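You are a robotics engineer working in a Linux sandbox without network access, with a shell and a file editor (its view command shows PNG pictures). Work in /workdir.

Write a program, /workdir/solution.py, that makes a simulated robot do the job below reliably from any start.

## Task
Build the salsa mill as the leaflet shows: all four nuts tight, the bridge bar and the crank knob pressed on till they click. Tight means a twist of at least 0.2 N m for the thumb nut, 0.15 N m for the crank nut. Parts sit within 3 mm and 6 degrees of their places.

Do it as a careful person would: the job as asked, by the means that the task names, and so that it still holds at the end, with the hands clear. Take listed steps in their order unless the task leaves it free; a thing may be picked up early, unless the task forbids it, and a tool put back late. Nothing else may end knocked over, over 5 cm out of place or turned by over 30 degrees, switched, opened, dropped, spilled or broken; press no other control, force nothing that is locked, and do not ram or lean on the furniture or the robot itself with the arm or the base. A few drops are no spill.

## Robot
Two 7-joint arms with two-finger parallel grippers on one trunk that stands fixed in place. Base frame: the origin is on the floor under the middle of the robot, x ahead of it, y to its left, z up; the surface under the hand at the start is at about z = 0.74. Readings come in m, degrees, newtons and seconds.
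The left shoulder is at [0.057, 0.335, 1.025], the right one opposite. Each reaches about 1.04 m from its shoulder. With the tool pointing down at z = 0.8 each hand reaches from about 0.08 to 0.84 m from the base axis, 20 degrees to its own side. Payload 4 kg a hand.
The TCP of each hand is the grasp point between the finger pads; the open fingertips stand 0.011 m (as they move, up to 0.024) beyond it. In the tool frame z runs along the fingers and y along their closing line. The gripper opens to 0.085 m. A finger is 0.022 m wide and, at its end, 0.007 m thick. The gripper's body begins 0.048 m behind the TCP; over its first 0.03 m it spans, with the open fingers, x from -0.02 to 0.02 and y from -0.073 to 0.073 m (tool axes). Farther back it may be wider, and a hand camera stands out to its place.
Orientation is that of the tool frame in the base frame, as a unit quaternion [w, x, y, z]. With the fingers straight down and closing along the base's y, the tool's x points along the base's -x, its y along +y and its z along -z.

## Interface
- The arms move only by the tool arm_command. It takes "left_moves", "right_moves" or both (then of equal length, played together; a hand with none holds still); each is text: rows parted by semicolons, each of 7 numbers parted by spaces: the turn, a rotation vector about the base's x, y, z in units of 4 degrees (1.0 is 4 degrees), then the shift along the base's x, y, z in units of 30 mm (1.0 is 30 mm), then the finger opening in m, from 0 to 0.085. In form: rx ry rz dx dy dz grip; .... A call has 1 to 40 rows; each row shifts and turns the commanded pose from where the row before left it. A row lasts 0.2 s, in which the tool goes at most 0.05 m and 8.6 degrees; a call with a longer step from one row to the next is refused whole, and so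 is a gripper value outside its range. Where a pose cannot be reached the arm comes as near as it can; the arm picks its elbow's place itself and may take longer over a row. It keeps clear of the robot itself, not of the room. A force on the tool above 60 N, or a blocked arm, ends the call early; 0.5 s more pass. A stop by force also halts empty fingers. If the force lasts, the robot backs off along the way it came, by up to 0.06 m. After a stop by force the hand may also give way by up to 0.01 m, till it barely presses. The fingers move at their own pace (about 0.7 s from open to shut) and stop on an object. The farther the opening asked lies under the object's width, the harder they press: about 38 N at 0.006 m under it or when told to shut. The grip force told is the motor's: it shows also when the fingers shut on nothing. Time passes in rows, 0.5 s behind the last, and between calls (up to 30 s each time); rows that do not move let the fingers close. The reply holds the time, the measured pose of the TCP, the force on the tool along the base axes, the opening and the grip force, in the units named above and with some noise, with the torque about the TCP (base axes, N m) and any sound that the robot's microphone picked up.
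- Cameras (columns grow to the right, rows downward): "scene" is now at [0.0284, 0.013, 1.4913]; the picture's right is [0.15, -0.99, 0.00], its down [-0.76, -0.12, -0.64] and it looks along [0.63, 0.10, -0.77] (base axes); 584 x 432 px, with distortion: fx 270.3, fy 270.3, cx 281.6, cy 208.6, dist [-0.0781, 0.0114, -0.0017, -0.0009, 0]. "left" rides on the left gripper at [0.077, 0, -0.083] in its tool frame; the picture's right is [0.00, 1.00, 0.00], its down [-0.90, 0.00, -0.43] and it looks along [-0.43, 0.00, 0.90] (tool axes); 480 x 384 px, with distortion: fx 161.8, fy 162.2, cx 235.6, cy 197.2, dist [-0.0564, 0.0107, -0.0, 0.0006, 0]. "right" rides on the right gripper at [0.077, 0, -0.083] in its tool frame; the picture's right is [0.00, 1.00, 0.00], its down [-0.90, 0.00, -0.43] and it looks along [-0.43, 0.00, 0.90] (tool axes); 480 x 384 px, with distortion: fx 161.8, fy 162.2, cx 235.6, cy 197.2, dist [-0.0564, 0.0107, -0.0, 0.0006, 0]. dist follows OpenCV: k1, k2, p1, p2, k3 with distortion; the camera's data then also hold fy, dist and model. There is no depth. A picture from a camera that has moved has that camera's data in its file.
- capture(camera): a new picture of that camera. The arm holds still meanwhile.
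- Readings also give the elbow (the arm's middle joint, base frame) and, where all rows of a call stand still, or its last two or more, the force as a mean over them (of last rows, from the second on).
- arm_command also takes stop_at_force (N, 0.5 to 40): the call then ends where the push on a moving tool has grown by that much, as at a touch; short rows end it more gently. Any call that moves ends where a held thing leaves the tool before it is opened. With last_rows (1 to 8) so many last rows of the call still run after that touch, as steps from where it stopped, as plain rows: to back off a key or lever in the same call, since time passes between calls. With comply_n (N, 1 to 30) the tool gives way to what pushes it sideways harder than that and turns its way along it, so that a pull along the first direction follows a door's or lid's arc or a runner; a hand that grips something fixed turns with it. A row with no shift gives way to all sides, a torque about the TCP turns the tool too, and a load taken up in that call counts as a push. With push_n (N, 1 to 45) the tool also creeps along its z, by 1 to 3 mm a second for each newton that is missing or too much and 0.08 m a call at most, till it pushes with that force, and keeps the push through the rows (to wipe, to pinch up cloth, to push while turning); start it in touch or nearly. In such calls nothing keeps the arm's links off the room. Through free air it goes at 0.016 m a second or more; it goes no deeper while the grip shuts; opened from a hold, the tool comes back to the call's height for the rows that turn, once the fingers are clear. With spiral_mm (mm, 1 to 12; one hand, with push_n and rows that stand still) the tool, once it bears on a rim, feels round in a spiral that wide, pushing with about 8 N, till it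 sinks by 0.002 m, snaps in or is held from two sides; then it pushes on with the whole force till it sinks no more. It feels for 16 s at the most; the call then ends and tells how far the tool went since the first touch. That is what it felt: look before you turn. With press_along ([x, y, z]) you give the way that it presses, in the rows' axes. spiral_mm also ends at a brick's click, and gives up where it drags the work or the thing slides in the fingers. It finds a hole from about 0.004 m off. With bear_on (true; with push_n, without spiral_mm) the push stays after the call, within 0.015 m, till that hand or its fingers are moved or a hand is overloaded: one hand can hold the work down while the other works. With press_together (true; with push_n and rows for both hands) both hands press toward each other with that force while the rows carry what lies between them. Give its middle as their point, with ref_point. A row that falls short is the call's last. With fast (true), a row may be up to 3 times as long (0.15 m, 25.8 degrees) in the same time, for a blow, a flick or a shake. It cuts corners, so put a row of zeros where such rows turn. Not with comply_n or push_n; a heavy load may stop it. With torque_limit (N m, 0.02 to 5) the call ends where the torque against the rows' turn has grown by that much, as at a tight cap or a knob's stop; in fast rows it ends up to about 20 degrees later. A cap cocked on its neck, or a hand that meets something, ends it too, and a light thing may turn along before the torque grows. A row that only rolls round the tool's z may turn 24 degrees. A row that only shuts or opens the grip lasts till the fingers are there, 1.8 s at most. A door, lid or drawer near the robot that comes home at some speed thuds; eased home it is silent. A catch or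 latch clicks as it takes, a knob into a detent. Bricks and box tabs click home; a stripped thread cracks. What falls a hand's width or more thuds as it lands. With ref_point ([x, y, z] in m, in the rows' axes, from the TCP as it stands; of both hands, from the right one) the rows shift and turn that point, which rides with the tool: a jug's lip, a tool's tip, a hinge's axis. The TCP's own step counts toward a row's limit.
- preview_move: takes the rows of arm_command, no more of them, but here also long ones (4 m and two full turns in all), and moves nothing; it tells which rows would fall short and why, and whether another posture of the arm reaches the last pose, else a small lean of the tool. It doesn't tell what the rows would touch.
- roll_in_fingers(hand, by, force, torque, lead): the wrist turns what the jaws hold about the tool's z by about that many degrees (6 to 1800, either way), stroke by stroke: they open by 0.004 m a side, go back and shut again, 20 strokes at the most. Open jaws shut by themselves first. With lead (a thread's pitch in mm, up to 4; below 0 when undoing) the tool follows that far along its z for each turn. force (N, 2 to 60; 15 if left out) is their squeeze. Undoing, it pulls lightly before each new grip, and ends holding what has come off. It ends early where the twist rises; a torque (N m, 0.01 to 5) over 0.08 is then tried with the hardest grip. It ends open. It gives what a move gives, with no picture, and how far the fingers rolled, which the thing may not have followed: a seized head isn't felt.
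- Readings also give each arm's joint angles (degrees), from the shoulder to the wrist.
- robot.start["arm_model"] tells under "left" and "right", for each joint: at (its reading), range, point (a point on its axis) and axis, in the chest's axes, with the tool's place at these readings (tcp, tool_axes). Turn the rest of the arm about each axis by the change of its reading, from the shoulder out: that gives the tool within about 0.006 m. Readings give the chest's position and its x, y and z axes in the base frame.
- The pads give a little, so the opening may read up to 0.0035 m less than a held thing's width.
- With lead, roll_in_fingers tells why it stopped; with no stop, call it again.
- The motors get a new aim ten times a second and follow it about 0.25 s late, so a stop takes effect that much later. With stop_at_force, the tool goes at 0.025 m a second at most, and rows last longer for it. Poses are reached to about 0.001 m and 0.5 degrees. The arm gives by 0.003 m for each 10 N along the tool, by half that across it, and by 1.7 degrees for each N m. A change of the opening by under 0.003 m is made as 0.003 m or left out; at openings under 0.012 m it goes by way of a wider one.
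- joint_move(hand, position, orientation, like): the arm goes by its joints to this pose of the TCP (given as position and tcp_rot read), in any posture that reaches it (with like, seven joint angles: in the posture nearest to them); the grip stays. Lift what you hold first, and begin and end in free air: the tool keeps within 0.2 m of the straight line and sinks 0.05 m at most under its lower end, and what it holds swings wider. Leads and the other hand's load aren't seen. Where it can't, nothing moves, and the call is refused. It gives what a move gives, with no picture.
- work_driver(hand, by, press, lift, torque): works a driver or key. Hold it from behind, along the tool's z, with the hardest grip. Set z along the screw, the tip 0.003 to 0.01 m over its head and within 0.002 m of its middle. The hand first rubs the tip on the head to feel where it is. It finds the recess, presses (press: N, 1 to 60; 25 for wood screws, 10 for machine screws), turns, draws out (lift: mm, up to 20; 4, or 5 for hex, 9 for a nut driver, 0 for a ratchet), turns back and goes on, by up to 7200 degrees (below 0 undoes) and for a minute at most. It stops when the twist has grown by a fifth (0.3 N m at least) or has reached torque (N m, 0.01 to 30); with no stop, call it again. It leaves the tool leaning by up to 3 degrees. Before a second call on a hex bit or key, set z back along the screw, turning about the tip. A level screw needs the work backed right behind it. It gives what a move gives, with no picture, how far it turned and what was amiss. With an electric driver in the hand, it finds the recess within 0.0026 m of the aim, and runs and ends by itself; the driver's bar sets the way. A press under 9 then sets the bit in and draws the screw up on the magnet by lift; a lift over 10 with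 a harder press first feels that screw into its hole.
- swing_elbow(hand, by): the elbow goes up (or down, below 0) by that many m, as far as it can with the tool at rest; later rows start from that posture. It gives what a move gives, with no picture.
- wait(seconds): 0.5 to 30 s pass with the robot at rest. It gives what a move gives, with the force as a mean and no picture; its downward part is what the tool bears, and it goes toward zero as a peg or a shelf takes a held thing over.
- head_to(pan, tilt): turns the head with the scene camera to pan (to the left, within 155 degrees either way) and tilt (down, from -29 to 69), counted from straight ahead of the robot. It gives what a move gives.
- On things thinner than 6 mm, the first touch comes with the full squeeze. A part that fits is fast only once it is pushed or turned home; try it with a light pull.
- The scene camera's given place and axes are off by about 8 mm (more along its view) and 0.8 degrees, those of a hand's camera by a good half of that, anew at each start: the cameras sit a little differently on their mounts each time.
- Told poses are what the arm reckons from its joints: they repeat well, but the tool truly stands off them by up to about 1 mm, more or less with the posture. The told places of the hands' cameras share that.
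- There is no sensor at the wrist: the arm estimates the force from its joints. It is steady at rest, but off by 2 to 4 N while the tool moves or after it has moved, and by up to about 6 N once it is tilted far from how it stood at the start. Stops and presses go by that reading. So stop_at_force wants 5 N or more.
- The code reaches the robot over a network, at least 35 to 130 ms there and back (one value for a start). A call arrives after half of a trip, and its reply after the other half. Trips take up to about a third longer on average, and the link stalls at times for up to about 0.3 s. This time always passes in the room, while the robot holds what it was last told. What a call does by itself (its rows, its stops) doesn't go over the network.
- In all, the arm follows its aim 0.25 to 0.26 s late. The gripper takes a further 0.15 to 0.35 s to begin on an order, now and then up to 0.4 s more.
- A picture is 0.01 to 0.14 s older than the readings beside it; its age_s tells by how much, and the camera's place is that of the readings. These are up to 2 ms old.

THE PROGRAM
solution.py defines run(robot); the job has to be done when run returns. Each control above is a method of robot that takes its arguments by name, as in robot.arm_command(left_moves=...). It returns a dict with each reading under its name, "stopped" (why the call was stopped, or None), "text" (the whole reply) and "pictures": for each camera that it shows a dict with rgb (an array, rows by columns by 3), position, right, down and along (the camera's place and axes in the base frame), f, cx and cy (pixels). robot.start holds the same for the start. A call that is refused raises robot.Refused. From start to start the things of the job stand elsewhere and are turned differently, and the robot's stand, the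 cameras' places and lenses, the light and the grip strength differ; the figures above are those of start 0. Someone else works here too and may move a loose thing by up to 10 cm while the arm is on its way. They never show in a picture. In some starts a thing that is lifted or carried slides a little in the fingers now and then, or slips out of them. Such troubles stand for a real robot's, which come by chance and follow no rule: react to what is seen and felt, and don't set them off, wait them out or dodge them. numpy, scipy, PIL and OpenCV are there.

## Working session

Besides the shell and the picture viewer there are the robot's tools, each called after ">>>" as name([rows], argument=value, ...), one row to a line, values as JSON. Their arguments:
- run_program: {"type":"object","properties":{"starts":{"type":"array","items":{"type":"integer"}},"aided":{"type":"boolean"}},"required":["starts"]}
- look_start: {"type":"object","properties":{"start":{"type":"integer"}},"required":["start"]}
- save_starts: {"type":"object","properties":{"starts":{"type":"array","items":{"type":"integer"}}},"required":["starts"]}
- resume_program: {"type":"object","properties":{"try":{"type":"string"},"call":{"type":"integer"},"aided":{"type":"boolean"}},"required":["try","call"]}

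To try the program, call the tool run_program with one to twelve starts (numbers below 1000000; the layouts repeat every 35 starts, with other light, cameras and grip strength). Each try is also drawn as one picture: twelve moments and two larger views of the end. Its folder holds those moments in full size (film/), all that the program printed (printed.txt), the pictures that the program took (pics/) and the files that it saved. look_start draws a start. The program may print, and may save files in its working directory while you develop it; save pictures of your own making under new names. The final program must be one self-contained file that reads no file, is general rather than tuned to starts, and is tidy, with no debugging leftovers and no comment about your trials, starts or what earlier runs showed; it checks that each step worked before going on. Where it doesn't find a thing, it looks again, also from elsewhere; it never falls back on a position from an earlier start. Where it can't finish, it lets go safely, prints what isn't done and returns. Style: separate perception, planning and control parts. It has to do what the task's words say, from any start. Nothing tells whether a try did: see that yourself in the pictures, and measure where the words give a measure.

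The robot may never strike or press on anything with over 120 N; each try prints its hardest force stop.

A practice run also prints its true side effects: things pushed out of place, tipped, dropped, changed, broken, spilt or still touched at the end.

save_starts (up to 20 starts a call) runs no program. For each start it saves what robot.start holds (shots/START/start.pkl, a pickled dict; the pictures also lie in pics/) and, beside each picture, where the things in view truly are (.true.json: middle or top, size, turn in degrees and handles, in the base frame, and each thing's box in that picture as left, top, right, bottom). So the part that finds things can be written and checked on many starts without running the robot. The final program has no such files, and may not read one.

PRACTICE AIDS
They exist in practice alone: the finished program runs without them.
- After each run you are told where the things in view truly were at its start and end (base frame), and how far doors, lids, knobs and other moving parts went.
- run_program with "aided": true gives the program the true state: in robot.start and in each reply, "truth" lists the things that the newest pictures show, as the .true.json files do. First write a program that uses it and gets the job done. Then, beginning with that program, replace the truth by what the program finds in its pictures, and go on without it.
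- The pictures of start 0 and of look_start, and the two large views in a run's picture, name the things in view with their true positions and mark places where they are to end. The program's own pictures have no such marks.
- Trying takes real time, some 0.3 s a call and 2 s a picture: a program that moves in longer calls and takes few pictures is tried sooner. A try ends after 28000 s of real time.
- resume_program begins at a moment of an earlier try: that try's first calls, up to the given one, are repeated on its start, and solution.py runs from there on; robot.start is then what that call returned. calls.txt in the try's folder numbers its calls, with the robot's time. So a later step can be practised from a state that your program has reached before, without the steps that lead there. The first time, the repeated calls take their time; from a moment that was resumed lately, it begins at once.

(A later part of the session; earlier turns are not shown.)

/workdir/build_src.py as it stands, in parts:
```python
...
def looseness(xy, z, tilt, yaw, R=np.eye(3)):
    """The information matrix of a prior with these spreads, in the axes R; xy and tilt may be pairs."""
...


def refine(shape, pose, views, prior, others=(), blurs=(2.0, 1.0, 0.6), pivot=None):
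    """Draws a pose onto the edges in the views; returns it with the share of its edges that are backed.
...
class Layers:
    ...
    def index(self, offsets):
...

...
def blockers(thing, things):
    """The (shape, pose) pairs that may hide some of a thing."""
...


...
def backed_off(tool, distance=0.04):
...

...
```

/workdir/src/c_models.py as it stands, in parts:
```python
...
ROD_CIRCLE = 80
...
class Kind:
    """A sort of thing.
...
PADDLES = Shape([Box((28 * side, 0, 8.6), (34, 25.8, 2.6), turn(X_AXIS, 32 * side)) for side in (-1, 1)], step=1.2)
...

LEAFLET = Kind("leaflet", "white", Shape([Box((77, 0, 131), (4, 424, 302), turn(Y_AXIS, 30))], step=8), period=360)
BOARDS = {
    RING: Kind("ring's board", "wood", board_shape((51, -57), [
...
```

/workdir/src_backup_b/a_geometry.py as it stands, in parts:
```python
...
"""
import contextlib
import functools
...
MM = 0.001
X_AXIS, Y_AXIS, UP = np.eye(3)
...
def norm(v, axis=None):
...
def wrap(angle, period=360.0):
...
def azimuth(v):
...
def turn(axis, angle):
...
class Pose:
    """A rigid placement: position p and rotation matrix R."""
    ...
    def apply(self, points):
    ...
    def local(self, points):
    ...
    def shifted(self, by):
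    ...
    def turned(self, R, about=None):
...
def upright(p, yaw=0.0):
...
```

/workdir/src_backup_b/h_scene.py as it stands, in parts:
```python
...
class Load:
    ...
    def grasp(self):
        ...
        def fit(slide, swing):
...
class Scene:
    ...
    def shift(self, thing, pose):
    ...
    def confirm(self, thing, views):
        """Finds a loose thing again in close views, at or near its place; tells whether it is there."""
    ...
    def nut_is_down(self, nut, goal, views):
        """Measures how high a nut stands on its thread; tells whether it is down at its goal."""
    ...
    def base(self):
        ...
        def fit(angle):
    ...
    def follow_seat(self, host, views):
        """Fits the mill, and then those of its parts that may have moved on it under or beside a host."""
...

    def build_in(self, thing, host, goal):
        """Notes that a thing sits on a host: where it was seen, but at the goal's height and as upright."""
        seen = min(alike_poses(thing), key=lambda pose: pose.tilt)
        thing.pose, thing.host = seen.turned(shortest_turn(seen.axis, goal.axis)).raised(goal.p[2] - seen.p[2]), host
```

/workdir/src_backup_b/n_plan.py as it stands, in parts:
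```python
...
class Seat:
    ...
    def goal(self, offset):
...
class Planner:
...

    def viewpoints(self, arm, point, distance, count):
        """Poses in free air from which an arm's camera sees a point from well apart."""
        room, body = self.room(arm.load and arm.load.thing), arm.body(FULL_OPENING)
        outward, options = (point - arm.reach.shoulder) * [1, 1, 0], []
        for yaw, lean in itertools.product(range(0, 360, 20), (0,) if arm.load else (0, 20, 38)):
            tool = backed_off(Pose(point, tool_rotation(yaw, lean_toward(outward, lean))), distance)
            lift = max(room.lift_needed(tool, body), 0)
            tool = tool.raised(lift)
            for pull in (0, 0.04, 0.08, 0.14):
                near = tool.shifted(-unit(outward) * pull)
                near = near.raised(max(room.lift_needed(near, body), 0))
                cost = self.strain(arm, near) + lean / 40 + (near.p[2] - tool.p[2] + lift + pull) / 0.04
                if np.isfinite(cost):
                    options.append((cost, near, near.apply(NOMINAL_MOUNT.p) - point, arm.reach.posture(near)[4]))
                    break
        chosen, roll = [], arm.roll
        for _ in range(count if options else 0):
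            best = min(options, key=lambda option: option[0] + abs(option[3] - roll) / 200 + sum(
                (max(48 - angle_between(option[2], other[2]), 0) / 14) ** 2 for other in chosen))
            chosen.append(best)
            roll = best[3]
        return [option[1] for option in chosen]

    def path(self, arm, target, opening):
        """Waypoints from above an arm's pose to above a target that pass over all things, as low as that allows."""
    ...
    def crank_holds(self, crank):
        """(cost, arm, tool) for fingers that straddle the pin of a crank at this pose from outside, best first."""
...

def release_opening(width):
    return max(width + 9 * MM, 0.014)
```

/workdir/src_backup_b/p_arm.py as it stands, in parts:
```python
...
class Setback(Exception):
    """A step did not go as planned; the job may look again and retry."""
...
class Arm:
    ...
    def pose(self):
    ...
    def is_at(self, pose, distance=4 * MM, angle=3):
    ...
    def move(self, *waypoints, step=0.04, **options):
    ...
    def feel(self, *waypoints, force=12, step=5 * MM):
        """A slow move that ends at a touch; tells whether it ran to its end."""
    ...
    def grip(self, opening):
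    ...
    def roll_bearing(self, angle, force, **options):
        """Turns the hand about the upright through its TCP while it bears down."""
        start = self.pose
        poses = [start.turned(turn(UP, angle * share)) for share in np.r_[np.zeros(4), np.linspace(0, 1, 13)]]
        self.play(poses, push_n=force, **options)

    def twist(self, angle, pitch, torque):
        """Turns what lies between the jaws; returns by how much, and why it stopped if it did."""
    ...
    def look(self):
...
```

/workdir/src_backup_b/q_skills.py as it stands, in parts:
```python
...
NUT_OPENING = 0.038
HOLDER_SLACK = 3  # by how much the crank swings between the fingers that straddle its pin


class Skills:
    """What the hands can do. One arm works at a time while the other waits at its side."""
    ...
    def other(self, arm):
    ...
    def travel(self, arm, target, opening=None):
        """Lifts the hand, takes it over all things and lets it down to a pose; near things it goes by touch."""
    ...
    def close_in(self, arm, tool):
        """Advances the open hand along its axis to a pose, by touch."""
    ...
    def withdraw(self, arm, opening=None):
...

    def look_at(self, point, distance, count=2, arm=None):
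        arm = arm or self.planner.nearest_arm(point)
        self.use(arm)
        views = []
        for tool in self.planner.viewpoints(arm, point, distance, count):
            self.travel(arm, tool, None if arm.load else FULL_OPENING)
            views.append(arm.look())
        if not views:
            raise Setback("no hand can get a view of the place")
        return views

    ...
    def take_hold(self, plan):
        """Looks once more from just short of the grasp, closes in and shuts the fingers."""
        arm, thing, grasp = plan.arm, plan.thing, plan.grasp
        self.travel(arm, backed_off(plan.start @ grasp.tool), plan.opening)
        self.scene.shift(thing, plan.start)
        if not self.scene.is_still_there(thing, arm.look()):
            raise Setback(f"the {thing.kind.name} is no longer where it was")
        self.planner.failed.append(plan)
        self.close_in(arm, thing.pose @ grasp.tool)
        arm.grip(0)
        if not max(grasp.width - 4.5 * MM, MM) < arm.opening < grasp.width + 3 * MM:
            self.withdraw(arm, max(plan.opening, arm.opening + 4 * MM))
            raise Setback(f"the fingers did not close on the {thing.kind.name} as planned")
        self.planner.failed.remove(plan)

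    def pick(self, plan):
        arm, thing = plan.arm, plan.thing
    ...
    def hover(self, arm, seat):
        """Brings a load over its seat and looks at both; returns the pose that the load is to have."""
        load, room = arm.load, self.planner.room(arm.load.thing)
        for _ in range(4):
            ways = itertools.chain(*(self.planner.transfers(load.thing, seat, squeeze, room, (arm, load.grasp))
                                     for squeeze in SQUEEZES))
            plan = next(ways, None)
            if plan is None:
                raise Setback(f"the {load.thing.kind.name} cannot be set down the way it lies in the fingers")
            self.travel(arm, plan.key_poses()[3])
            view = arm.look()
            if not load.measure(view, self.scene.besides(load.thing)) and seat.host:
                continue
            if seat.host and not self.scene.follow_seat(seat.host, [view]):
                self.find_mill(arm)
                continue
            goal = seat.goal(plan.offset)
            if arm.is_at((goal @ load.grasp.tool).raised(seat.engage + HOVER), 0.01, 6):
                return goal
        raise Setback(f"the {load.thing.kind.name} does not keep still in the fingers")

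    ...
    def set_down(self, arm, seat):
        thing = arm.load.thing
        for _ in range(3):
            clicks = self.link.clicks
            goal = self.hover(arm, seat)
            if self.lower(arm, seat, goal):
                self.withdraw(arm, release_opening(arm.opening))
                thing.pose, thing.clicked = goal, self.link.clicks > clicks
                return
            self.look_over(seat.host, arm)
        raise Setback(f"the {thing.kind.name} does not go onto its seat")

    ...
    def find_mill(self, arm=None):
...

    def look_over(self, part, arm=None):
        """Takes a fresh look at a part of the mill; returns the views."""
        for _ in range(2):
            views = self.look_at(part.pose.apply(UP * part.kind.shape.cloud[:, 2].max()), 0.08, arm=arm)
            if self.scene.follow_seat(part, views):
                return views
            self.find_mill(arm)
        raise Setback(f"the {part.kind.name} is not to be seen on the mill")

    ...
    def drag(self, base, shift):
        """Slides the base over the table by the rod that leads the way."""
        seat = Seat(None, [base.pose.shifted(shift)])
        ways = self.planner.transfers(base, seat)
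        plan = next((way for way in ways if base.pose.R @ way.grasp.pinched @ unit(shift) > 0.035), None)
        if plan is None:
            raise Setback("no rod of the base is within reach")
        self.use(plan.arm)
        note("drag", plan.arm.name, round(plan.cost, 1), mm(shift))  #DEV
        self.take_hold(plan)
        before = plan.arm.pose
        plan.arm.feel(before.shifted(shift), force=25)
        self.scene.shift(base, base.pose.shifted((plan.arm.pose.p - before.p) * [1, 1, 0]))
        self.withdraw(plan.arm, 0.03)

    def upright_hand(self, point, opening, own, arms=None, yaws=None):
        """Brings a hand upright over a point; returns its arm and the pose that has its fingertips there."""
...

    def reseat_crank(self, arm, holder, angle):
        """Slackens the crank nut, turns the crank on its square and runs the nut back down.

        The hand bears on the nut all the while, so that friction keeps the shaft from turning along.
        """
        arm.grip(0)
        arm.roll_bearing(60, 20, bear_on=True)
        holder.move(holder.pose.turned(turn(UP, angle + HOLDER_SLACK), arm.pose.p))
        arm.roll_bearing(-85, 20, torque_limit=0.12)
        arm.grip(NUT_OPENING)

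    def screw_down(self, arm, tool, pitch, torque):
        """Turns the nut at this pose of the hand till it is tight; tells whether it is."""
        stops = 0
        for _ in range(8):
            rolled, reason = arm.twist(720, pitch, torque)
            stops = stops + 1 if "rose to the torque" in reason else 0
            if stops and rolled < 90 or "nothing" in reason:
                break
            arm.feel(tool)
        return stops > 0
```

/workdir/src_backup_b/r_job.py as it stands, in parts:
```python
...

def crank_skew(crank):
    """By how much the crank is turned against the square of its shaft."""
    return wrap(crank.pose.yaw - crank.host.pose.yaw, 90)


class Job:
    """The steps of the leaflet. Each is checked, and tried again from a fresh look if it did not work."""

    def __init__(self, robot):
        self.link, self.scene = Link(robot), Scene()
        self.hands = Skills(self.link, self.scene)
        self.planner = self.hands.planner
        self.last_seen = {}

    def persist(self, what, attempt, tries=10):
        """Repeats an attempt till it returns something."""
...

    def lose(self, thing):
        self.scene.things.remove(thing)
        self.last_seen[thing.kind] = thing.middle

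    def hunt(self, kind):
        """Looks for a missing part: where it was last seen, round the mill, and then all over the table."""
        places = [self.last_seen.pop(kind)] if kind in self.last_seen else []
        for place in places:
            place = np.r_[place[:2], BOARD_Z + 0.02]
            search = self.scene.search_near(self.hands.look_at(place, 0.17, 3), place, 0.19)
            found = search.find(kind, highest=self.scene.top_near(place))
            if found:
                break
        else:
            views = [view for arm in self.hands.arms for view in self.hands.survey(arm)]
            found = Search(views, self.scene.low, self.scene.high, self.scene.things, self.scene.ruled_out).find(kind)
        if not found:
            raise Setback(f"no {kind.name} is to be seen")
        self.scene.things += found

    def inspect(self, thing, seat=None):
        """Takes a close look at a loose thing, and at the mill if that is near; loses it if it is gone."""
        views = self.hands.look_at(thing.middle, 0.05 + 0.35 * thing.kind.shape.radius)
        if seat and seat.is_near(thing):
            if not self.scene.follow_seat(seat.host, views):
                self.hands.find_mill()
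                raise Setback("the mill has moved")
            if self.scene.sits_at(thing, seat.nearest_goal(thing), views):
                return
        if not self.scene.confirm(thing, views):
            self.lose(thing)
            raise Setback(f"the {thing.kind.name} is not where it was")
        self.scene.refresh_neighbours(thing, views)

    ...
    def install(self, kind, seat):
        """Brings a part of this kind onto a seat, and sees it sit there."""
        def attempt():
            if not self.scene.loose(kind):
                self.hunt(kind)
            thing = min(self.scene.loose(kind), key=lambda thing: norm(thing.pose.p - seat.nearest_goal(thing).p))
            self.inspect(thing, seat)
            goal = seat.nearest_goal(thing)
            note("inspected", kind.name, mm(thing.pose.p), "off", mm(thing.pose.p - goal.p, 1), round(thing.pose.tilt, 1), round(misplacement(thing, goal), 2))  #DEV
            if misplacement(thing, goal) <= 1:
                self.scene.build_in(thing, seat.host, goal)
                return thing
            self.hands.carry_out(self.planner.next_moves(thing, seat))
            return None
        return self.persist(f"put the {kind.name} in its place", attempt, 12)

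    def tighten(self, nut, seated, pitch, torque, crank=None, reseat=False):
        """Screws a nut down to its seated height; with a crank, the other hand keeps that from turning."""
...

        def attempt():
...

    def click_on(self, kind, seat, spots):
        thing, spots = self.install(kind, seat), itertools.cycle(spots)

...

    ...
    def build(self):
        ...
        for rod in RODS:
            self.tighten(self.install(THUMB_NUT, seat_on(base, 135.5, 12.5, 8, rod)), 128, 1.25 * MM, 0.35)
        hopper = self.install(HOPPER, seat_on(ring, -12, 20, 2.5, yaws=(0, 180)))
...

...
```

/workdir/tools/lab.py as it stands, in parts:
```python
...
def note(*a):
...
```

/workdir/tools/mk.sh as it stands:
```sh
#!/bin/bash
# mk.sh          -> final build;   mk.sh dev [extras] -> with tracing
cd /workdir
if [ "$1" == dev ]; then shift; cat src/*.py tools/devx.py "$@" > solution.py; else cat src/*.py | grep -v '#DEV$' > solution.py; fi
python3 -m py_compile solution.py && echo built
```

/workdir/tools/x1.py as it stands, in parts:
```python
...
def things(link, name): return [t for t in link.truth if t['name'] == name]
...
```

View /workdir/view/m.png

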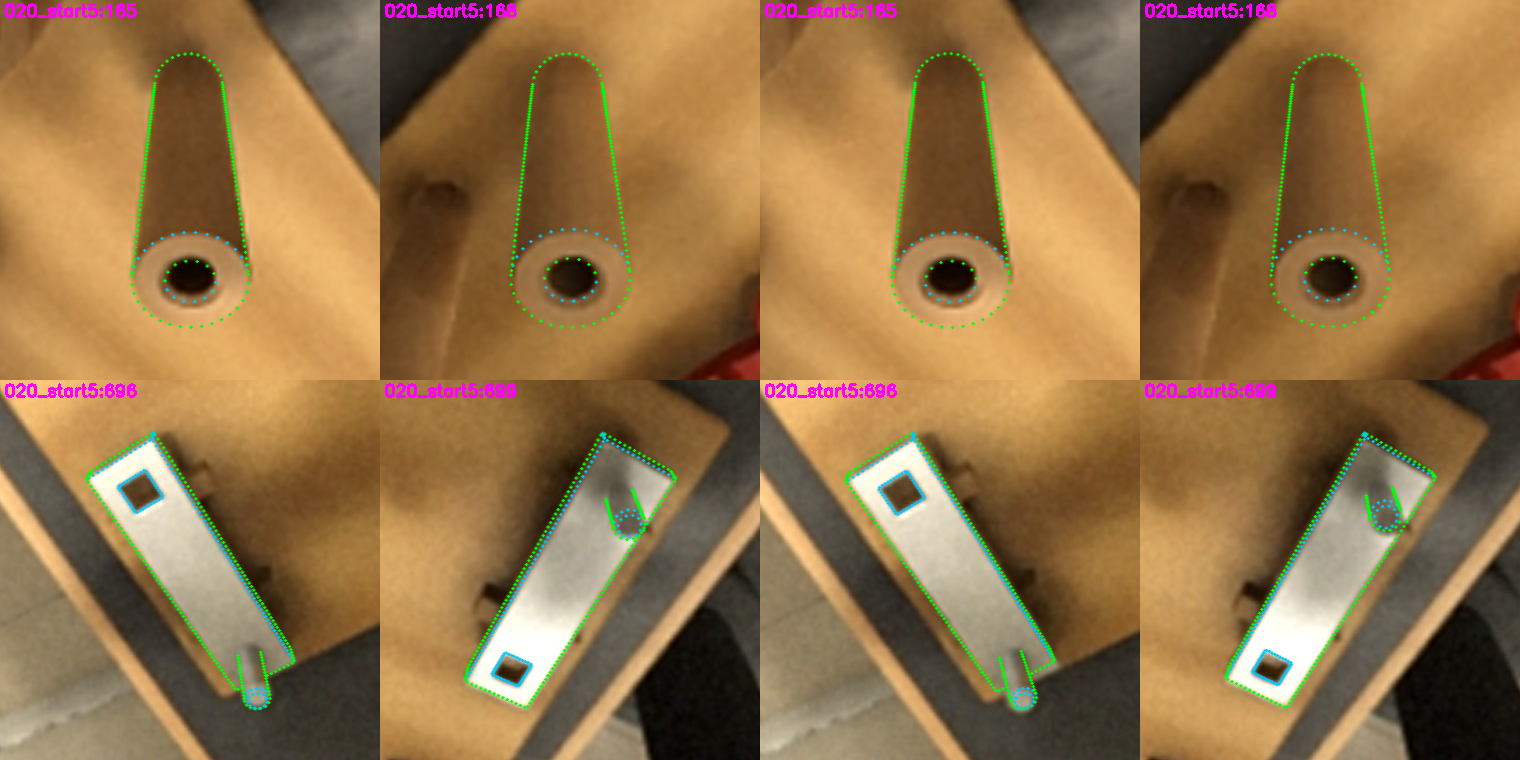

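```bash
cd /workdir; export OMP_NUM_THREADS=1; cat > /tmp/e4.py <<'E'
import sys,re; sys.path.insert(0,'tools'); from ed import sub
# --- ruling out
sub('r_job.py','''        self.scene.things.remove(thing)
        self.last_seen[thing.kind] = thing.middle
''','''        self.scene.things.remove(thing)
        self.scene.ruled_out.append(thing)
        self.last_seen[thing.kind] = thing.middle
''')
sub('r_job.py','''        if not found:
            raise Setback(f"no {kind.name} is to be seen")
''','''        if not found:
            self.scene.ruled_out.clear()
            raise Setback(f"no {kind.name} is to be seen")
''')
sub('r_job.py','''        if not self.scene.confirm(thing, views):
            self.lose(thing)
''','''        if thing.misses > 2 or not self.scene.confirm(thing, views):
            self.lose(thing, mistaken=True)
''')
sub('r_job.py','''    def lose(self, thing):
        self.scene.things.remove(thing)
        self.scene.ruled_out.append(thing)
''','''    def lose(self, thing, mistaken=False):
        """Forgets a thing; where it was seen by mistake, it is not taken to be again while another place will do."""
        self.scene.things.remove(thing)
        self.scene.ruled_out += [thing] * mistaken
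''')
sub('r_job.py','''attempt, 12)''','''attempt, 16)''')
sub('q_skills.py','''        self.scene.shift(thing, plan.start)
        if not self''','''        self.scene.shift(thing, plan.start)
        thing.misses += 1
        if not self''')
sub('q_skills.py','''        self.planner.failed.remove(plan)
''','''        self.planner.failed.remove(plan)
        thing.misses = 0
''')
# --- straight drag
sub('q_skills.py','''        before = plan.arm.pose
        plan.arm.feel(before.shifted(shift), force=25)
        self.scene.shift(base, base.pose.shifted((plan.arm.pose.p - before.p) * [1, 1, 0]))
''','''        rod, goal = plan.grasp.pinched, dragged(base.pose, plan.grasp.pinched, shift)
        if plan.arm.feel(plan.arm.pose.shifted(goal.apply(rod) - base.pose.apply(rod)), force=25):
            self.scene.shift(base, goal)
''')
sub('n_plan.py','''def release_opening(width):''','''def dragged(base, rod, shift):
    """The pose of the base after a straight shift by one of its rods, which swings round to lead the way."""
    lag = wrap(azimuth(shift) - azimuth(base.R @ rod))
    left = 2 * np.degrees(np.arctan(np.tan(np.radians(lag) / 2) * np.exp(-norm(shift) / (ROD_CIRCLE * MM))))
    return base.turned(turn(UP, lag - left)).shifted(shift)


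def release_opening(width):''')
# --- side views
sub('n_plan.py','''    def viewpoints(self, arm, point, distance, count):''','''    def viewpoints(self, arm, point, distance, count, yaws=range(0, 360, 20)):''')
sub('n_plan.py','''itertools.product(range(0, 360, 20), (0,) if arm.load''','''itertools.product(yaws, (0,) if arm.load''')
sub('q_skills.py','''    def look_at(self, point, distance, count=2, arm=None):''','''    def look_at(self, point, distance, count=2, arm=None, **choices):''')
sub('q_skills.py','''viewpoints(arm, point, distance, count):''','''viewpoints(arm, point, distance, count, **choices):''')
sub('q_skills.py','''    def look_over(self, part, arm=None):''','''    def look_over(self, part, arm=None, **choices):''')
sub('q_skills.py''',''', 0.08, arm=arm)
''',''', 0.08, arm=arm, **choices)
''')
sub('h_scene.py','''    def build_in(self''','''    def skew(self, crank, views):
        """By how much the crank is turned against the square of its shaft, as the rotor's paddles tell."""
        rotor = crank.host
        square = rotor.pose.yaw + wrap(crank.pose.yaw - rotor.pose.yaw, 90)
        fits = [refine(PADDLES, upright(rotor.pose.p, square + angle), views, looseness(0.3 * MM, 0.01 * MM, 0.01, 2),
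                       blockers(rotor, self.things), (1.5, 1, 0.6), np.zeros(3)) for angle in (-8, -4, 0, 4, 8)]
        rotor.pose = max(fits, key=lambda fit: fit[1])[0]
        note("X skew", [(round(wrap(crank.pose.yaw - p.yaw, 90), 1), round(s, 2)) for p, s in fits])  #DEV
        return wrap(crank.pose.yaw - rotor.pose.yaw, 90)

    def build_in(self''')
# --- nuts
s=open('src/q_skills.py').read()
a=s.index('    def reseat_crank'); b=s.index('    def screw_down')
s=s[:a]+'''    @contextlib.contextmanager
    def at_nut(self, nut, goal, crank):
        """Has a hand open round a nut; with a crank, the other hand's fingers keep that from turning.

        Yields the nut's arm with its pose, and the other arm.
        """
        holder, hold = self.planner.crank_holds(crank.pose)[0][1:] if crank else (None, None)
        point = goal.apply(UP * 7 * MM)
        arm, tool = self.upright_hand(point, NUT_OPENING, nut, holder and [self.other(holder)])
        self.scene.follow_seat(nut.host, [arm.look()])
        tool = tool.shifted((nut.pose.p - point) * [1, 1, 0])
        try:
            if holder:
                self.travel(holder, backed_off(hold, 0.05), 0.035)
                self.close_in(holder, hold)
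                holder.grip(0.01)
            self.close_in(arm, tool)
            yield arm, tool, holder
        finally:
            self.withdraw(arm, NUT_OPENING)
            if holder and holder.is_at(hold, 0.03, 20):
                self.withdraw(holder, 0.035)

    def gauge_crank(self, crank):
        """Looks under the crank from both sides; returns how far it is turned against the square of its shaft."""
        sides = crank.pose.yaw + np.array([75, 90, 105, 255, 270, 285])
        return self.scene.skew(crank, self.look_over(crank.host, yaws=sides))

    def reseat_crank(self, arm, holder, angle):
        """Turns the crank on its square and runs the slack nut down on it.

        The hand bears on the nut all the while, so that friction keeps the shaft from turning along.
        """
        arm.move(arm.pose.turned(turn(UP, 60)))
        arm.grip(0)
        arm.roll_bearing(0, 20, bear_on=True)
        holder.move(holder.pose.turned(turn(UP, angle), arm.pose.p))
        arm.roll_bearing(-140, 20, torque_limit=0.12)
        arm.grip(NUT_OPENING)

'''+s[b:]
s=s.replace("HOLDER_SLACK = 3  # by how much the crank swings between the fingers that straddle its pin\n","")
s=s.replace('''    def screw_down(self, arm, tool, pitch, torque):''','''    def screw_down(self, arm, tool, thread):''').replace("arm.twist(720, pitch, torque)","arm.twist(720, thread.pitch, thread.torque)")
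open('src/q_skills.py','w').write(s)
sub('p_arm.py','np.linspace(0, 1, 13)','np.linspace(0, 1, 20)')
s=open('src/r_job.py').read()
a=s.index('    def tighten'); b=s.index('    def click_on')
s=s[:a]+'''    def tighten(self, nut, thread, crank=None, skew=0):
        """Screws a nut down and sees it sit there; a crank under it is held, and first turned back by its skew."""
        offset, skews = Pose([*nut.host.pose.local(nut.pose.p)[:2], thread.seated]), iter([skew])

        def attempt():
            with self.hands.at_nut(nut, nut.host.pose @ offset, crank) as (arm, tool, holder):
                if next(skews, 0):
                    self.hands.reseat_crank(arm, holder, -skew)
                    arm.feel(tool)
                tight = self.hands.screw_down(arm, tool, thread)
            views = self.hands.look_at(nut.middle, 0.05, arm=arm)
            self.scene.follow_seat(nut.host, views)
            return self.scene.nut_is_down(nut, nut.host.pose @ offset, views) and tight
        self.persist(f"tighten the {nut.kind.name}", attempt, 4)

    def fasten_crank(self, crank, nut):
        """Tightens the crank nut; slackens it and starts anew while that leaves the crank askew on its square."""
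        def slacken():
            with self.hands.at_nut(nut, nut.pose, crank) as (arm, _, _):
                return arm.twist(-100, CRANK_THREAD.pitch, 1)

        def skew():
            return self.persist("see how the crank sits", lambda: self.hands.gauge_crank(crank), 3)

        self.tighten(nut, CRANK_THREAD, crank)
        for _ in range(4):
            if abs(skew()) < 3.5:
                break
            self.persist("slacken the crank nut", slacken, 4)
            self.tighten(nut, CRANK_THREAD, crank, skew())

'''+s[b:]
a=s.index('def crank_skew'); b=s.index('class Job')
s=s[:a]+s[b:]
s=s.replace("rod)), 128, 1.25 * MM, 0.35)","rod)), THUMB_THREAD)")
open('src/r_job.py','w').write(s)
sub('c_models.py','''
LEAFLET = Kind(''','''
# How high on its host a nut sits when it is down, its thread's pitch, and the torque that it is tightened to.
Thread = collections.namedtuple("Thread", "seated pitch torque")
THUMB_THREAD, CRANK_THREAD = Thread(128 * MM, 1.25 * MM, 0.35), Thread(76 * MM, 1.0 * MM, 0.26)

LEAFLET = Kind(''')
sub('a_geometry.py','import contextlib','import collections\nimport contextlib')
E
python3 /tmp/e4.py; sed -n 1,60p src/a_geometry.py; grep -n "def tool_rotation" -A8 src/*.py
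```

```text
"""Builds the salsa mill shown on the leaflet with two arms and their hand cameras.

The file has five parts: geometry, the shapes of the things, perception, planning and
control, followed by the steps of the job. Lengths are in metres and angles in degrees,
except in the tables of shapes, which are in millimetres.
"""
import collections
import contextlib
import functools
import heapq
import itertools

import cv2
import numpy as np
from scipy import ndimage
from scipy.optimize import least_squares
from scipy.spatial import cKDTree
from scipy.spatial.transform import Rotation

# ======================================================================================
# Geometry
# ======================================================================================

MM = 0.001
X_AXIS, Y_AXIS, UP = np.eye(3)
TOOL_DOWN = np.diag([-1.0, 1.0, -1.0])


def norm(v, axis=None):
    return np.linalg.norm(v, axis=axis)


def unit(v):
    v = np.asarray(v, float)
    return v / np.maximum(np.linalg.norm(v, axis=-1, keepdims=True), 1e-12)


def wrap(angle, period=360.0):
    return (angle + period / 2) % period - period / 2


def heading(angle):
    return np.array([np.cos(np.radians(angle)), np.sin(np.radians(angle)), 0.0])


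def azimuth(v):
    return np.degrees(np.arctan2(v[1], v[0]))


def cross(a, b):
    """The cross product of two single vectors."""
    return np.array([a[1] * b[2] - a[2] * b[1], a[2] * b[0] - a[0] * b[2], a[0] * b[1] - a[1] * b[0]])


def angle_between(a, b):
    return np.degrees(np.arctan2(norm(cross(a, b)), np.dot(a, b)))


def spin(rotvec):
    """Rotation matrix of a rotation vector in radians."""
src/k_reach.py:13:def tool_rotation(yaw, lean=(0, 0, 0)):
src/k_reach.py-14-    return spin(lean) @ turn(UP, yaw) @ TOOL_DOWN
src/k_reach.py-15-
src/k_reach.py-16-
src/k_reach.py-17-def lean_toward(direction, angle):
src/k_reach.py-18-    """The lean that swings the fingers from straight down toward a level direction."""
src/k_reach.py-19-    return unit(cross(-UP, direction)) * np.radians(angle)
src/k_reach.py-20-
src/k_reach.py-21-
```

```bash
cd /workdir; export OMP_NUM_THREADS=1; cat > /tmp/e5.py <<'E'
import sys,re; sys.path.insert(0,'tools'); from ed import sub
sub('q_skills.py','''    def look_over(self, part, arm=None, **choices):''','''    def look_over(self, part, distance=0.08, **choices):''')
sub('q_skills.py','''.max()), 0.08, arm=arm, **choices)''','''.max()), distance, **choices)''')
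sub('q_skills.py','''            self.find_mill(arm)
        raise Setback(f"the {part''','''            self.find_mill(choices.get("arm"))
        raise Setback(f"the {part''')
sub('q_skills.py','self.look_over(seat.host, arm)','self.look_over(seat.host, arm=arm)')
sub('q_skills.py','self.look_over(crank.host, yaws=sides)','self.look_over(crank.host, 0.05, yaws=sides)')
E
python3 /tmp/e5.py; cat > tools/x_crank.py <<'E'

def _truth(self, arm=None):
    if arm: arm.look()
    T = {t['name']: t for t in self.link.truth}
    try:
        r = T['carrier ring']['yaw']; c = wrap(T['crank arm']['yaw'] - r); ro = wrap(T['paddle rotor']['yaw'] - r, 180)
        return f"c{c:.0f} r{ro:.0f} rel{c - ro:.0f} n{wrap(T['crank nut']['yaw'] - r - ro):.0f}"
    except KeyError as e:
        return f'? {e}'
_rc = Skills.reseat_crank
def _rc2(self, arm, holder, angle):
    before = _truth(self, arm); _rc(self, arm, holder, angle)
    note('X reseat', round(angle, 1), before, '->', _truth(self, arm))
Skills.reseat_crank = _rc2
_gc = Skills.gauge_crank
def _gc2(self, crank):
    s = _gc(self, crank); note('X gauge', round(s, 1), _truth(self)); return s
Skills.gauge_crank = _gc2
E
tools/mk.sh dev tools/x_crank.py; python3 -m pyflakes solution.py 2>/dev/null | head; grep '^==' runs/021_start13/trace.txt | grep -B6 -A3 "right hand's way" | cut -c1-160;  grep -B12 "right hand's way" runs/021_start13/trace.txt | grep '^#' | sed -E 's/ q=\[[^]]*\]//' | cut -c1-200; grep '^==' runs/021_start11/trace.txt | grep -B3 -A8 "no grasp" | cut -c1-160
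```

```text
built
== #967 [4929/110] nut 0.77 (0.0 0.6 -1.3)
== #967 [4929/110] X true c-14 r-17 rel3 n-59 f20
== #967 [4929/110] X skew 2.4
== #971 [4936/111]   mill 0.66 (0.3 -0.3 -0.0) 0.0 (566.3 64.1 739.7)
== #971 [4936/111]   part rotor 0.57 (0.1 0.1 -0.0) 0.8 0.0
== #971 [4936/111]   part crank 0.74 (-0.1 -0.4 -0.0) 0.2 0.0
== #982 [4987/111] SETBACK something is in the right hand's way
== #988 [4994/112]   mill 0.61 (-0.1 -1.1 0.3) -1.0 (566.3 63.0 740.1)
== #988 [4994/112]   part rotor 0.65 (0.2 0.6 -0.0) -2.2 0.0
== #988 [4994/112]   part crank 0.73 (0.1 -1.0 -0.0) -0.2 0.0
#972 t=2735 l arm_18  p=(605.2 171.3 978.7) F=[-2.2, 0.0, 2.8] Tz=0.3 w=34.8 
#973 t=2737 l arm_7 stop=12 p=(599.5 147.5 960.5) F=[-1.8, 0.0, 0.3] Tz=0.3 w=34.8 
#974 t=2738 l arm_4 stop=12 p=(597.7 138.8 954.1) F=[-1.8, 0.8, 0.5] Tz=0.33 w=34.8 
#975 t=2739 l arm_3 stop=12 p=(596.5 131.9 949.8) F=[-1.3, -1.7, 1.1] Tz=0.19 w=34.8 
#976 t=2741 l arm_1  p=(596.7 131.6 952.1) F=[-0.6, -1.2, 2.5] Tz=0.03 w=9.5 
#977 t=2742 r arm_5 stop=12 p=(565.4 64.7 998.7) F=[-1.7, 2.4, 0.8] Tz=-0.11 w=38.4 ['stopped in row 1 (left hand): the held thing left the tool; the commanded pose is now the measured one']
#978 t=2744 r arm_9 stop=20 p=(565.3 64.5 1038.9) F=[0.1, 2.2, -0.3] Tz=-0.38 w=38.4 
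#979 t=2745 r arm_1  p=(565.3 64.5 1038.8) F=[0.0, 2.2, -0.6] Tz=-0.39 w=38.4 
#980 t=2748 r arm_10 stop=20 p=(565.7 65.2 1077.3) F=[-1.4, 2.3, -1.2] Tz=-0.25 w=38.4 
#981 t=2750 l arm_1  p=(596.8 132.2 951.9) F=[-1.8, -0.8, 0.9] Tz=0.22 w=35.5 
#982 t=2752 l arm_10 stop=20 p=(604.4 164.2 975.2) F=[-0.8, -0.6, 0.0] Tz=0.07 w=35.5 
== #790 [2761/116] find crank nut 18 [(0.46, '(502 -360 747)', 44), (0.46, '(501 -360 740)', 0)] 1
== #797 [2775/117] find crank nut 19 [(0.47, '(502 -359 748)', 40), (0.33, '(502 -360 745)', 37)] 1
== #797 [2775/117] inspected crank nut (506 -355 742) off (-38.5 -453.4 -196.6) 40.0 130.01
== #797 [2780/122] SETBACK no grasp is within reach
== #803 [2793/123] find crank nut 19 [(0.51, '(503 -359 749)', 41), (0.37, '(503 -358 746)', 24)] 1
== #803 [2793/123] inspected crank nut (506 -355 743) off (-37.9 -453.1 -194.8) 41.1 129.91
== #803 [2801/132] plan crank nut right seat 12.4 lean [20, 30] open (35)
== #807 [2813/132] still there crank nut 0.66 (-0.9 1.7 -0.3) 0.3
== #814 [2823/132] in hand crank nut 0.8 6 (-0.8 -0.2 -0.1) [-0.1 -0.8 -0.2]
== #817 [2834/132] in hand crank nut 0.82 6 (0.1 0.2 1.0) [ 0.2  0.6 -0. ]
== #817 [2835/132]   mill 0.73 (1.2 2.5 -1.6) 0.1 (544.5 102.2 739.5)
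== #817 [2835/132]   part rotor 0.0 (0.0 0.0 0.0) 0.0 0.0
```

>>> run_program(starts=[12,11,48,37,49,45], aided=true)

```text
start 12: the program ran to its end; ended at 2591 s after 952 calls; force stops 0; side effects: none; picture: runs/022_start12/film.png
truly, at the start (base frame, m): mill base middle [0.728, 0.103, 0.814], turned -90.0 degrees; catch bowl middle [0.512, 0.164, 0.769], turned -122.0 degrees; mill leg middle [0.78, 0.265, 0.802], turned -90.0 degrees; mill leg middle [0.72, 0.265, 0.802], turned -90.0 degrees; mill leg middle [0.66, 0.265, 0.802], turned -90.0 degrees; carrier ring middle [0.712, 0.44, 0.772], turned -90.0 degrees; hopper middle [0.763, -0.153, 0.789], turned -98.0 degrees; sieve disc middle [0.626, -0.086, 0.765], turned -98.0 degrees; paddle rotor middle [0.63, -0.408, 0.783], turned 161.0 degrees; coil spring middle [0.681, -0.328, 0.763], turned 114.0 degrees; crank arm middle [0.509, -0.264, 0.78], turned -98.0 degrees; thumb nut middle [0.482, 0.571, 0.748], turned 78.0 degrees; thumb nut middle [0.559, 0.401, 0.76], turned -37.0 degrees; thumb nut middle [0.721, 0.326, 0.76], turned 167.0 degrees; bridge bar middle [0.529, -0.112, 0.768], turned -98.0 degrees; crank nut middle [0.796, -0.363, 0.76], turned 106.0 degrees
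truly, at the end (base frame, m): mill base middle [0.551, 0.085, 0.814], turned -144.0 degrees; catch bowl middle [0.55, 0.085, 0.789], turned -118.0 degrees; mill leg middle [0.598, 0.02, 0.81], turned -113.0 degrees; mill leg middle [0.47, 0.077, 0.81], turned -114.0 degrees; mill leg middle [0.583, 0.159, 0.81], turned -99.0 degrees; carrier ring middle [0.539, 0.083, 0.868], turned 96.0 degrees; hopper middle [0.55, 0.087, 0.885], turned -85.0 degrees; sieve disc middle [0.55, 0.086, 0.865], turned -78.0 degrees; paddle rotor middle [0.551, 0.086, 0.898], turned -86.0 degrees; coil spring middle [0.551, 0.085, 0.896], turned -167.0 degrees; crank arm middle [0.548, 0.118, 0.936], turned 93.0 degrees; thumb nut middle [0.598, 0.021, 0.876], turned -16.0 degrees; thumb nut middle [0.471, 0.077, 0.876], turned -116.0 degrees; thumb nut middle [0.583, 0.158, 0.876], turned 107.0 degrees; bridge bar middle [0.55, 0.087, 0.912], turned -85.0 degrees; crank nut middle [0.55, 0.086, 0.939], turned 142.0 degrees
The salsa mill is built.

start 11: the program ran to its end; ended at 3174 s after 1163 calls; force stops 0; side effects: none; picture: runs/022_start11/film.png
truly, at the start (base frame, m): mill base middle [0.544, 0.101, 0.814], turned -89.0 degrees; catch bowl middle [0.348, 0.243, 0.781], turned 49.0 degrees; mill leg middle [0.636, 0.272, 0.802], turned -85.0 degrees; mill leg middle [0.576, 0.267, 0.802], turned -85.0 degrees; mill leg middle [0.516, 0.262, 0.802], turned -85.0 degrees; carrier ring middle [0.553, 0.441, 0.772], turned -85.0 degrees; hopper middle [0.614, -0.101, 0.789], turned -5.0 degrees; sieve disc middle [0.438, -0.093, 0.765], turned -91.0 degrees; paddle rotor middle [0.431, -0.285, 0.795], turned 26.0 degrees; coil spring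 middle [0.435, -0.343, 0.763], turned 162.0 degrees; crank arm middle [0.34, -0.282, 0.78], turned -91.0 degrees; thumb nut middle [0.306, 0.45, 0.753], turned 75.0 degrees; thumb nut middle [0.418, 0.495, 0.76], turned 50.0 degrees; thumb nut middle [0.311, 0.375, 0.751], turned 41.0 degrees; bridge bar middle [0.344, -0.128, 0.768], turned -91.0 degrees; crank nut middle [0.502, -0.359, 0.752], turned -172.0 degrees
truly, at the end (base frame, m): mill base middle [0.544, 0.1, 0.814], turned -89.0 degrees; catch bowl middle [0.545, 0.101, 0.789], turned 34.0 degrees; mill leg middle [0.624, 0.102, 0.81], turned -104.0 degrees; mill leg middle [0.505, 0.03, 0.81], turned -119.0 degrees; mill leg middle [0.502, 0.169, 0.81], turned -88.0 degrees; carrier ring middle [0.555, 0.101, 0.868], turned -88.0 degrees; hopper middle [0.543, 0.1, 0.885], turned 92.0 degrees; sieve disc middle [0.542, 0.101, 0.865], turned -77.0 degrees; paddle rotor middle [0.543, 0.1, 0.898], turned 83.0 degrees; crank arm middle [0.544, 0.067, 0.936], turned -90.0 degrees; thumb nut middle [0.506, 0.03, 0.876], turned 95.0 degrees; thumb nut middle [0.624, 0.102, 0.876], turned -40.0 degrees; thumb nut middle [0.502, 0.169, 0.876], turned -128.0 degrees; bridge bar middle [0.543, 0.1, 0.912], turned -88.0 degrees; crank nut middle [0.544, 0.098, 0.939], turned -138.0 degrees; crank knob middle [0.545, 0.034, 0.951], turned -70.0 degrees
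put the hopper in its place: the hopper is no longer where it was.
put the bar in its place: the bar slipped out of the fingers.
put the crank nut in its place: no grasp is within reach.
The salsa mill is built.

start 48: the program ran to its end; ended at 3050 s after 1081 calls; force stops 0; side effects: none; picture: runs/022_start48/film.png
truly, at the start (base frame, m): mill base middle [0.701, 0.041, 0.814], turned -91.0 degrees; catch bowl middle [0.543, 0.291, 0.781], turned -106.0 degrees; mill leg middle [0.811, 0.213, 0.802], turned -98.0 degrees; mill leg middle [0.751, 0.222, 0.802], turned -98.0 degrees; mill leg middle [0.692, 0.231, 0.802], turned -98.0 degrees; carrier ring middle [0.768, 0.396, 0.772], turned -98.0 degrees; hopper middle [0.737, -0.19, 0.789], turned -90.0 degrees; sieve disc middle [0.489, 0.079, 0.753], turned 149.0 degrees; paddle rotor middle [0.763, -0.339, 0.795], turned -155.0 degrees; coil spring middle [0.449, -0.259, 0.751], turned 74.0 degrees; crank arm middle [0.5, -0.334, 0.78], turned -90.0 degrees; thumb nut middle [0.651, 0.394, 0.76], turned 0.0 degrees; thumb nut middle [0.642, 0.536, 0.753], turned 11.0 degrees; thumb nut middle [0.593, 0.37, 0.76], turned 175.0 degrees; bridge bar middle [0.5, -0.18, 0.768], turned -90.0 degrees; crank nut middle [0.843, -0.16, 0.748], turned -8.0 degrees
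truly, at the end (base frame, m): mill base middle [0.576, 0.046, 0.814], turned -45.0 degrees; catch bowl middle [0.577, 0.046, 0.789], turned -136.0 degrees; mill leg middle [0.633, 0.103, 0.81], turned -105.0 degrees; mill leg middle [0.597, -0.031, 0.81], turned -121.0 degrees; mill leg middle [0.499, 0.067, 0.81], turned -121.0 degrees; carrier ring middle [0.565, 0.048, 0.868], turned 75.0 degrees; hopper middle [0.575, 0.046, 0.885], turned -105.0 degrees; sieve disc middle [0.575, 0.045, 0.865], turned 146.0 degrees; paddle rotor middle [0.575, 0.045, 0.898], turned -107.0 degrees; crank arm middle [0.584, 0.077, 0.936], turned 73.0 degrees; thumb nut middle [0.597, -0.031, 0.876], turned -65.0 degrees; thumb nut middle [0.633, 0.103, 0.876], turned -162.0 degrees; thumb nut middle [0.499, 0.067, 0.876], turned 108.0 degrees; bridge bar middle [0.575, 0.046, 0.912], turned -105.0 degrees; crank nut middle [0.575, 0.046, 0.939], turned -134.0 degrees; crank knob middle [0.593, 0.108, 0.952], turned -34.0 degrees
The salsa mill is built.

start 37: the program ran to its end; ended at 2262 s after 808 calls; force stops 0; side effects: none; picture: runs/022_start37/film.png
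truly, at the start (base frame, m): mill base middle [0.442, 0.092, 0.814], turned 84.0 degrees; catch bowl middle [0.399, 0.36, 0.781], turned -91.0 degrees; mill leg middle [0.685, 0.277, 0.802], turned -98.0 degrees; mill leg middle [0.626, 0.285, 0.802], turned -98.0 degrees; mill leg middle [0.566, 0.293, 0.802], turned -98.0 degrees; carrier ring middle [0.641, 0.46, 0.772], turned -98.0 degrees; hopper middle [0.647, -0.035, 0.785], turned 96.0 degrees; sieve disc middle [0.46, -0.374, 0.763], turned 93.0 degrees; paddle rotor middle [0.542, -0.255, 0.795], turned -176.0 degrees; coil spring middle [0.734, -0.315, 0.751], turned -171.0 degrees; crank arm middle [0.385, -0.301, 0.78], turned -91.0 degrees; thumb nut middle [0.358, 0.523, 0.748], turned 93.0 degrees; thumb nut middle [0.546, 0.593, 0.748], turned 131.0 degrees; thumb nut middle [0.505, 0.444, 0.76], turned 129.0 degrees; bridge bar middle [0.389, -0.147, 0.768], turned -91.0 degrees; crank nut middle [0.495, -0.1, 0.76], turned 122.0 degrees
truly, at the end (base frame, m): mill base middle [0.441, 0.091, 0.814], turned 83.0 degrees; catch bowl middle [0.442, 0.091, 0.789], turned -128.0 degrees; mill leg middle [0.472, 0.018, 0.81], turned -128.0 degrees; mill leg middle [0.361, 0.101, 0.81], turned -128.0 degrees; carrier ring middle [0.43, 0.092, 0.868], turned 83.0 degrees; hopper middle [0.441, 0.09, 0.885], turned 82.0 degrees; sieve disc middle [0.441, 0.089, 0.865], turned 176.0 degrees; paddle rotor middle [0.442, 0.09, 0.898], turned -103.0 degrees; coil spring middle [0.441, 0.09, 0.896], turned -98.0 degrees; crank arm middle [0.446, 0.122, 0.936], turned 80.0 degrees; thumb nut middle [0.472, 0.017, 0.876], turned 13.0 degrees; thumb nut middle [0.49, 0.155, 0.876], turned 38.0 degrees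; thumb nut middle [0.362, 0.101, 0.876], turned 31.0 degrees; bridge bar middle [0.441, 0.09, 0.912], turned -98.0 degrees; crank nut middle [0.441, 0.09, 0.939], turned 114.0 degrees; crank knob middle [0.452, 0.153, 0.952], turned -52.0 degrees
put the crank in its place: the crank cannot be set down the way it lies in the fingers.
The salsa mill is built.

start 49: the program ran to its end; ended at 2585 s after 974 calls; force stops 0; side effects: none; picture: runs/022_start49/film.png
truly, at the start (base frame, m): mill base middle [0.644, -0.003, 0.814], turned -89.0 degrees; catch bowl middle [0.543, 0.274, 0.781], turned -105.0 degrees; mill leg middle [0.761, 0.178, 0.802], turned -105.0 degrees; mill leg middle [0.703, 0.194, 0.802], turned -105.0 degrees; mill leg middle [0.645, 0.21, 0.802], turned -105.0 degrees; carrier ring middle [0.741, 0.365, 0.772], turned -105.0 degrees; hopper middle [0.705, -0.196, 0.789], turned -177.0 degrees; sieve disc middle [0.543, -0.192, 0.765], turned -90.0 degrees; paddle rotor middle [0.532, -0.439, 0.795], turned -25.0 degrees; coil spring middle [0.43, -0.095, 0.751], turned 59.0 degrees; crank arm middle [0.45, -0.384, 0.78], turned -90.0 degrees; thumb nut middle [0.568, 0.45, 0.76], turned -70.0 degrees; thumb nut middle [0.617, 0.354, 0.76], turned 59.0 degrees; thumb nut middle [0.478, 0.103, 0.748], turned -44.0 degrees; bridge bar middle [0.45, -0.23, 0.768], turned -90.0 degrees; crank nut middle [0.631, -0.493, 0.748], turned 92.0 degrees
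truly, at the end (base frame, m): mill base middle [0.572, -0.008, 0.814], turned -66.0 degrees; catch bowl middle [0.572, -0.008, 0.789], turned -142.0 degrees; mill leg middle [0.563, -0.087, 0.81], turned -127.0 degrees; mill leg middle [0.508, 0.041, 0.81], turned -126.0 degrees; carrier ring middle [0.584, -0.003, 0.868], turned -67.0 degrees; hopper middle [0.572, -0.007, 0.885], turned 113.0 degrees; sieve disc middle [0.571, -0.006, 0.865], turned -61.0 degrees; paddle rotor middle [0.571, -0.007, 0.898], turned -66.0 degrees; coil spring middle [0.572, -0.006, 0.896], turned 41.0 degrees; crank arm middle [0.584, -0.036, 0.936], turned -66.0 degrees; thumb nut middle [0.564, -0.087, 0.876], turned 57.0 degrees; thumb nut middle [0.508, 0.04, 0.876], turned -86.0 degrees; bridge bar middle [0.572, -0.007, 0.912], turned -67.0 degrees; crank nut middle [0.572, -0.007, 0.939], turned 119.0 degrees; crank knob middle [0.597, -0.065, 0.952], turned -93.0 degrees; hopper board middle [0.595, -0.29, 0.755], turned -90.0 degrees
The salsa mill is built.

start 45: the program ran to its end; ended at 2573 s after 939 calls; force stops 0; side effects: none; picture: runs/022_start45/film.png
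truly, at the start (base frame, m): mill base middle [0.526, 0.04, 0.814], turned -93.0 degrees; catch bowl middle [0.492, 0.271, 0.781], turned -100.0 degrees; mill leg middle [0.718, 0.198, 0.802], turned -100.0 degrees; mill leg middle [0.658, 0.208, 0.802], turned -100.0 degrees; mill leg middle [0.599, 0.217, 0.802], turned -100.0 degrees; carrier ring middle [0.679, 0.382, 0.772], turned -100.0 degrees; hopper middle [0.667, -0.208, 0.789], turned -90.0 degrees; sieve disc middle [0.523, -0.16, 0.765], turned -90.0 degrees; paddle rotor middle [0.542, -0.401, 0.795], turned -41.0 degrees; coil spring middle [0.353, -0.293, 0.751], turned -99.0 degrees; crank arm middle [0.431, -0.353, 0.78], turned -90.0 degrees; thumb nut middle [0.353, 0.195, 0.748], turned 48.0 degrees; thumb nut middle [0.546, 0.357, 0.76], turned 44.0 degrees; thumb nut middle [0.442, 0.488, 0.748], turned -125.0 degrees; bridge bar middle [0.43, -0.199, 0.768], turned -90.0 degrees; crank nut middle [0.727, -0.431, 0.748], turned -130.0 degrees
truly, at the end (base frame, m): mill base middle [0.526, 0.04, 0.814], turned -94.0 degrees; catch bowl middle [0.526, 0.041, 0.789], turned -118.0 degrees; mill leg middle [0.481, -0.027, 0.81], turned -136.0 degrees; mill leg middle [0.491, 0.112, 0.81], turned -108.0 degrees; carrier ring middle [0.538, 0.039, 0.868], turned -94.0 degrees; hopper middle [0.526, 0.041, 0.885], turned -94.0 degrees; sieve disc middle [0.525, 0.042, 0.865], turned -62.0 degrees; paddle rotor middle [0.525, 0.041, 0.898], turned 87.0 degrees; coil spring middle [0.525, 0.04, 0.896], turned -36.0 degrees; crank arm middle [0.523, 0.009, 0.936], turned -93.0 degrees; thumb nut middle [0.49, 0.112, 0.876], turned 47.0 degrees; thumb nut middle [0.482, -0.026, 0.876], turned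 -48.0 degrees; thumb nut middle [0.606, 0.035, 0.876], turned 172.0 degrees; bridge bar middle [0.526, 0.041, 0.912], turned 86.0 degrees; crank nut middle [0.525, 0.041, 0.939], turned -86.0 degrees; crank knob middle [0.521, -0.023, 0.952], turned -89.0 degrees
The salsa mill is built.
```

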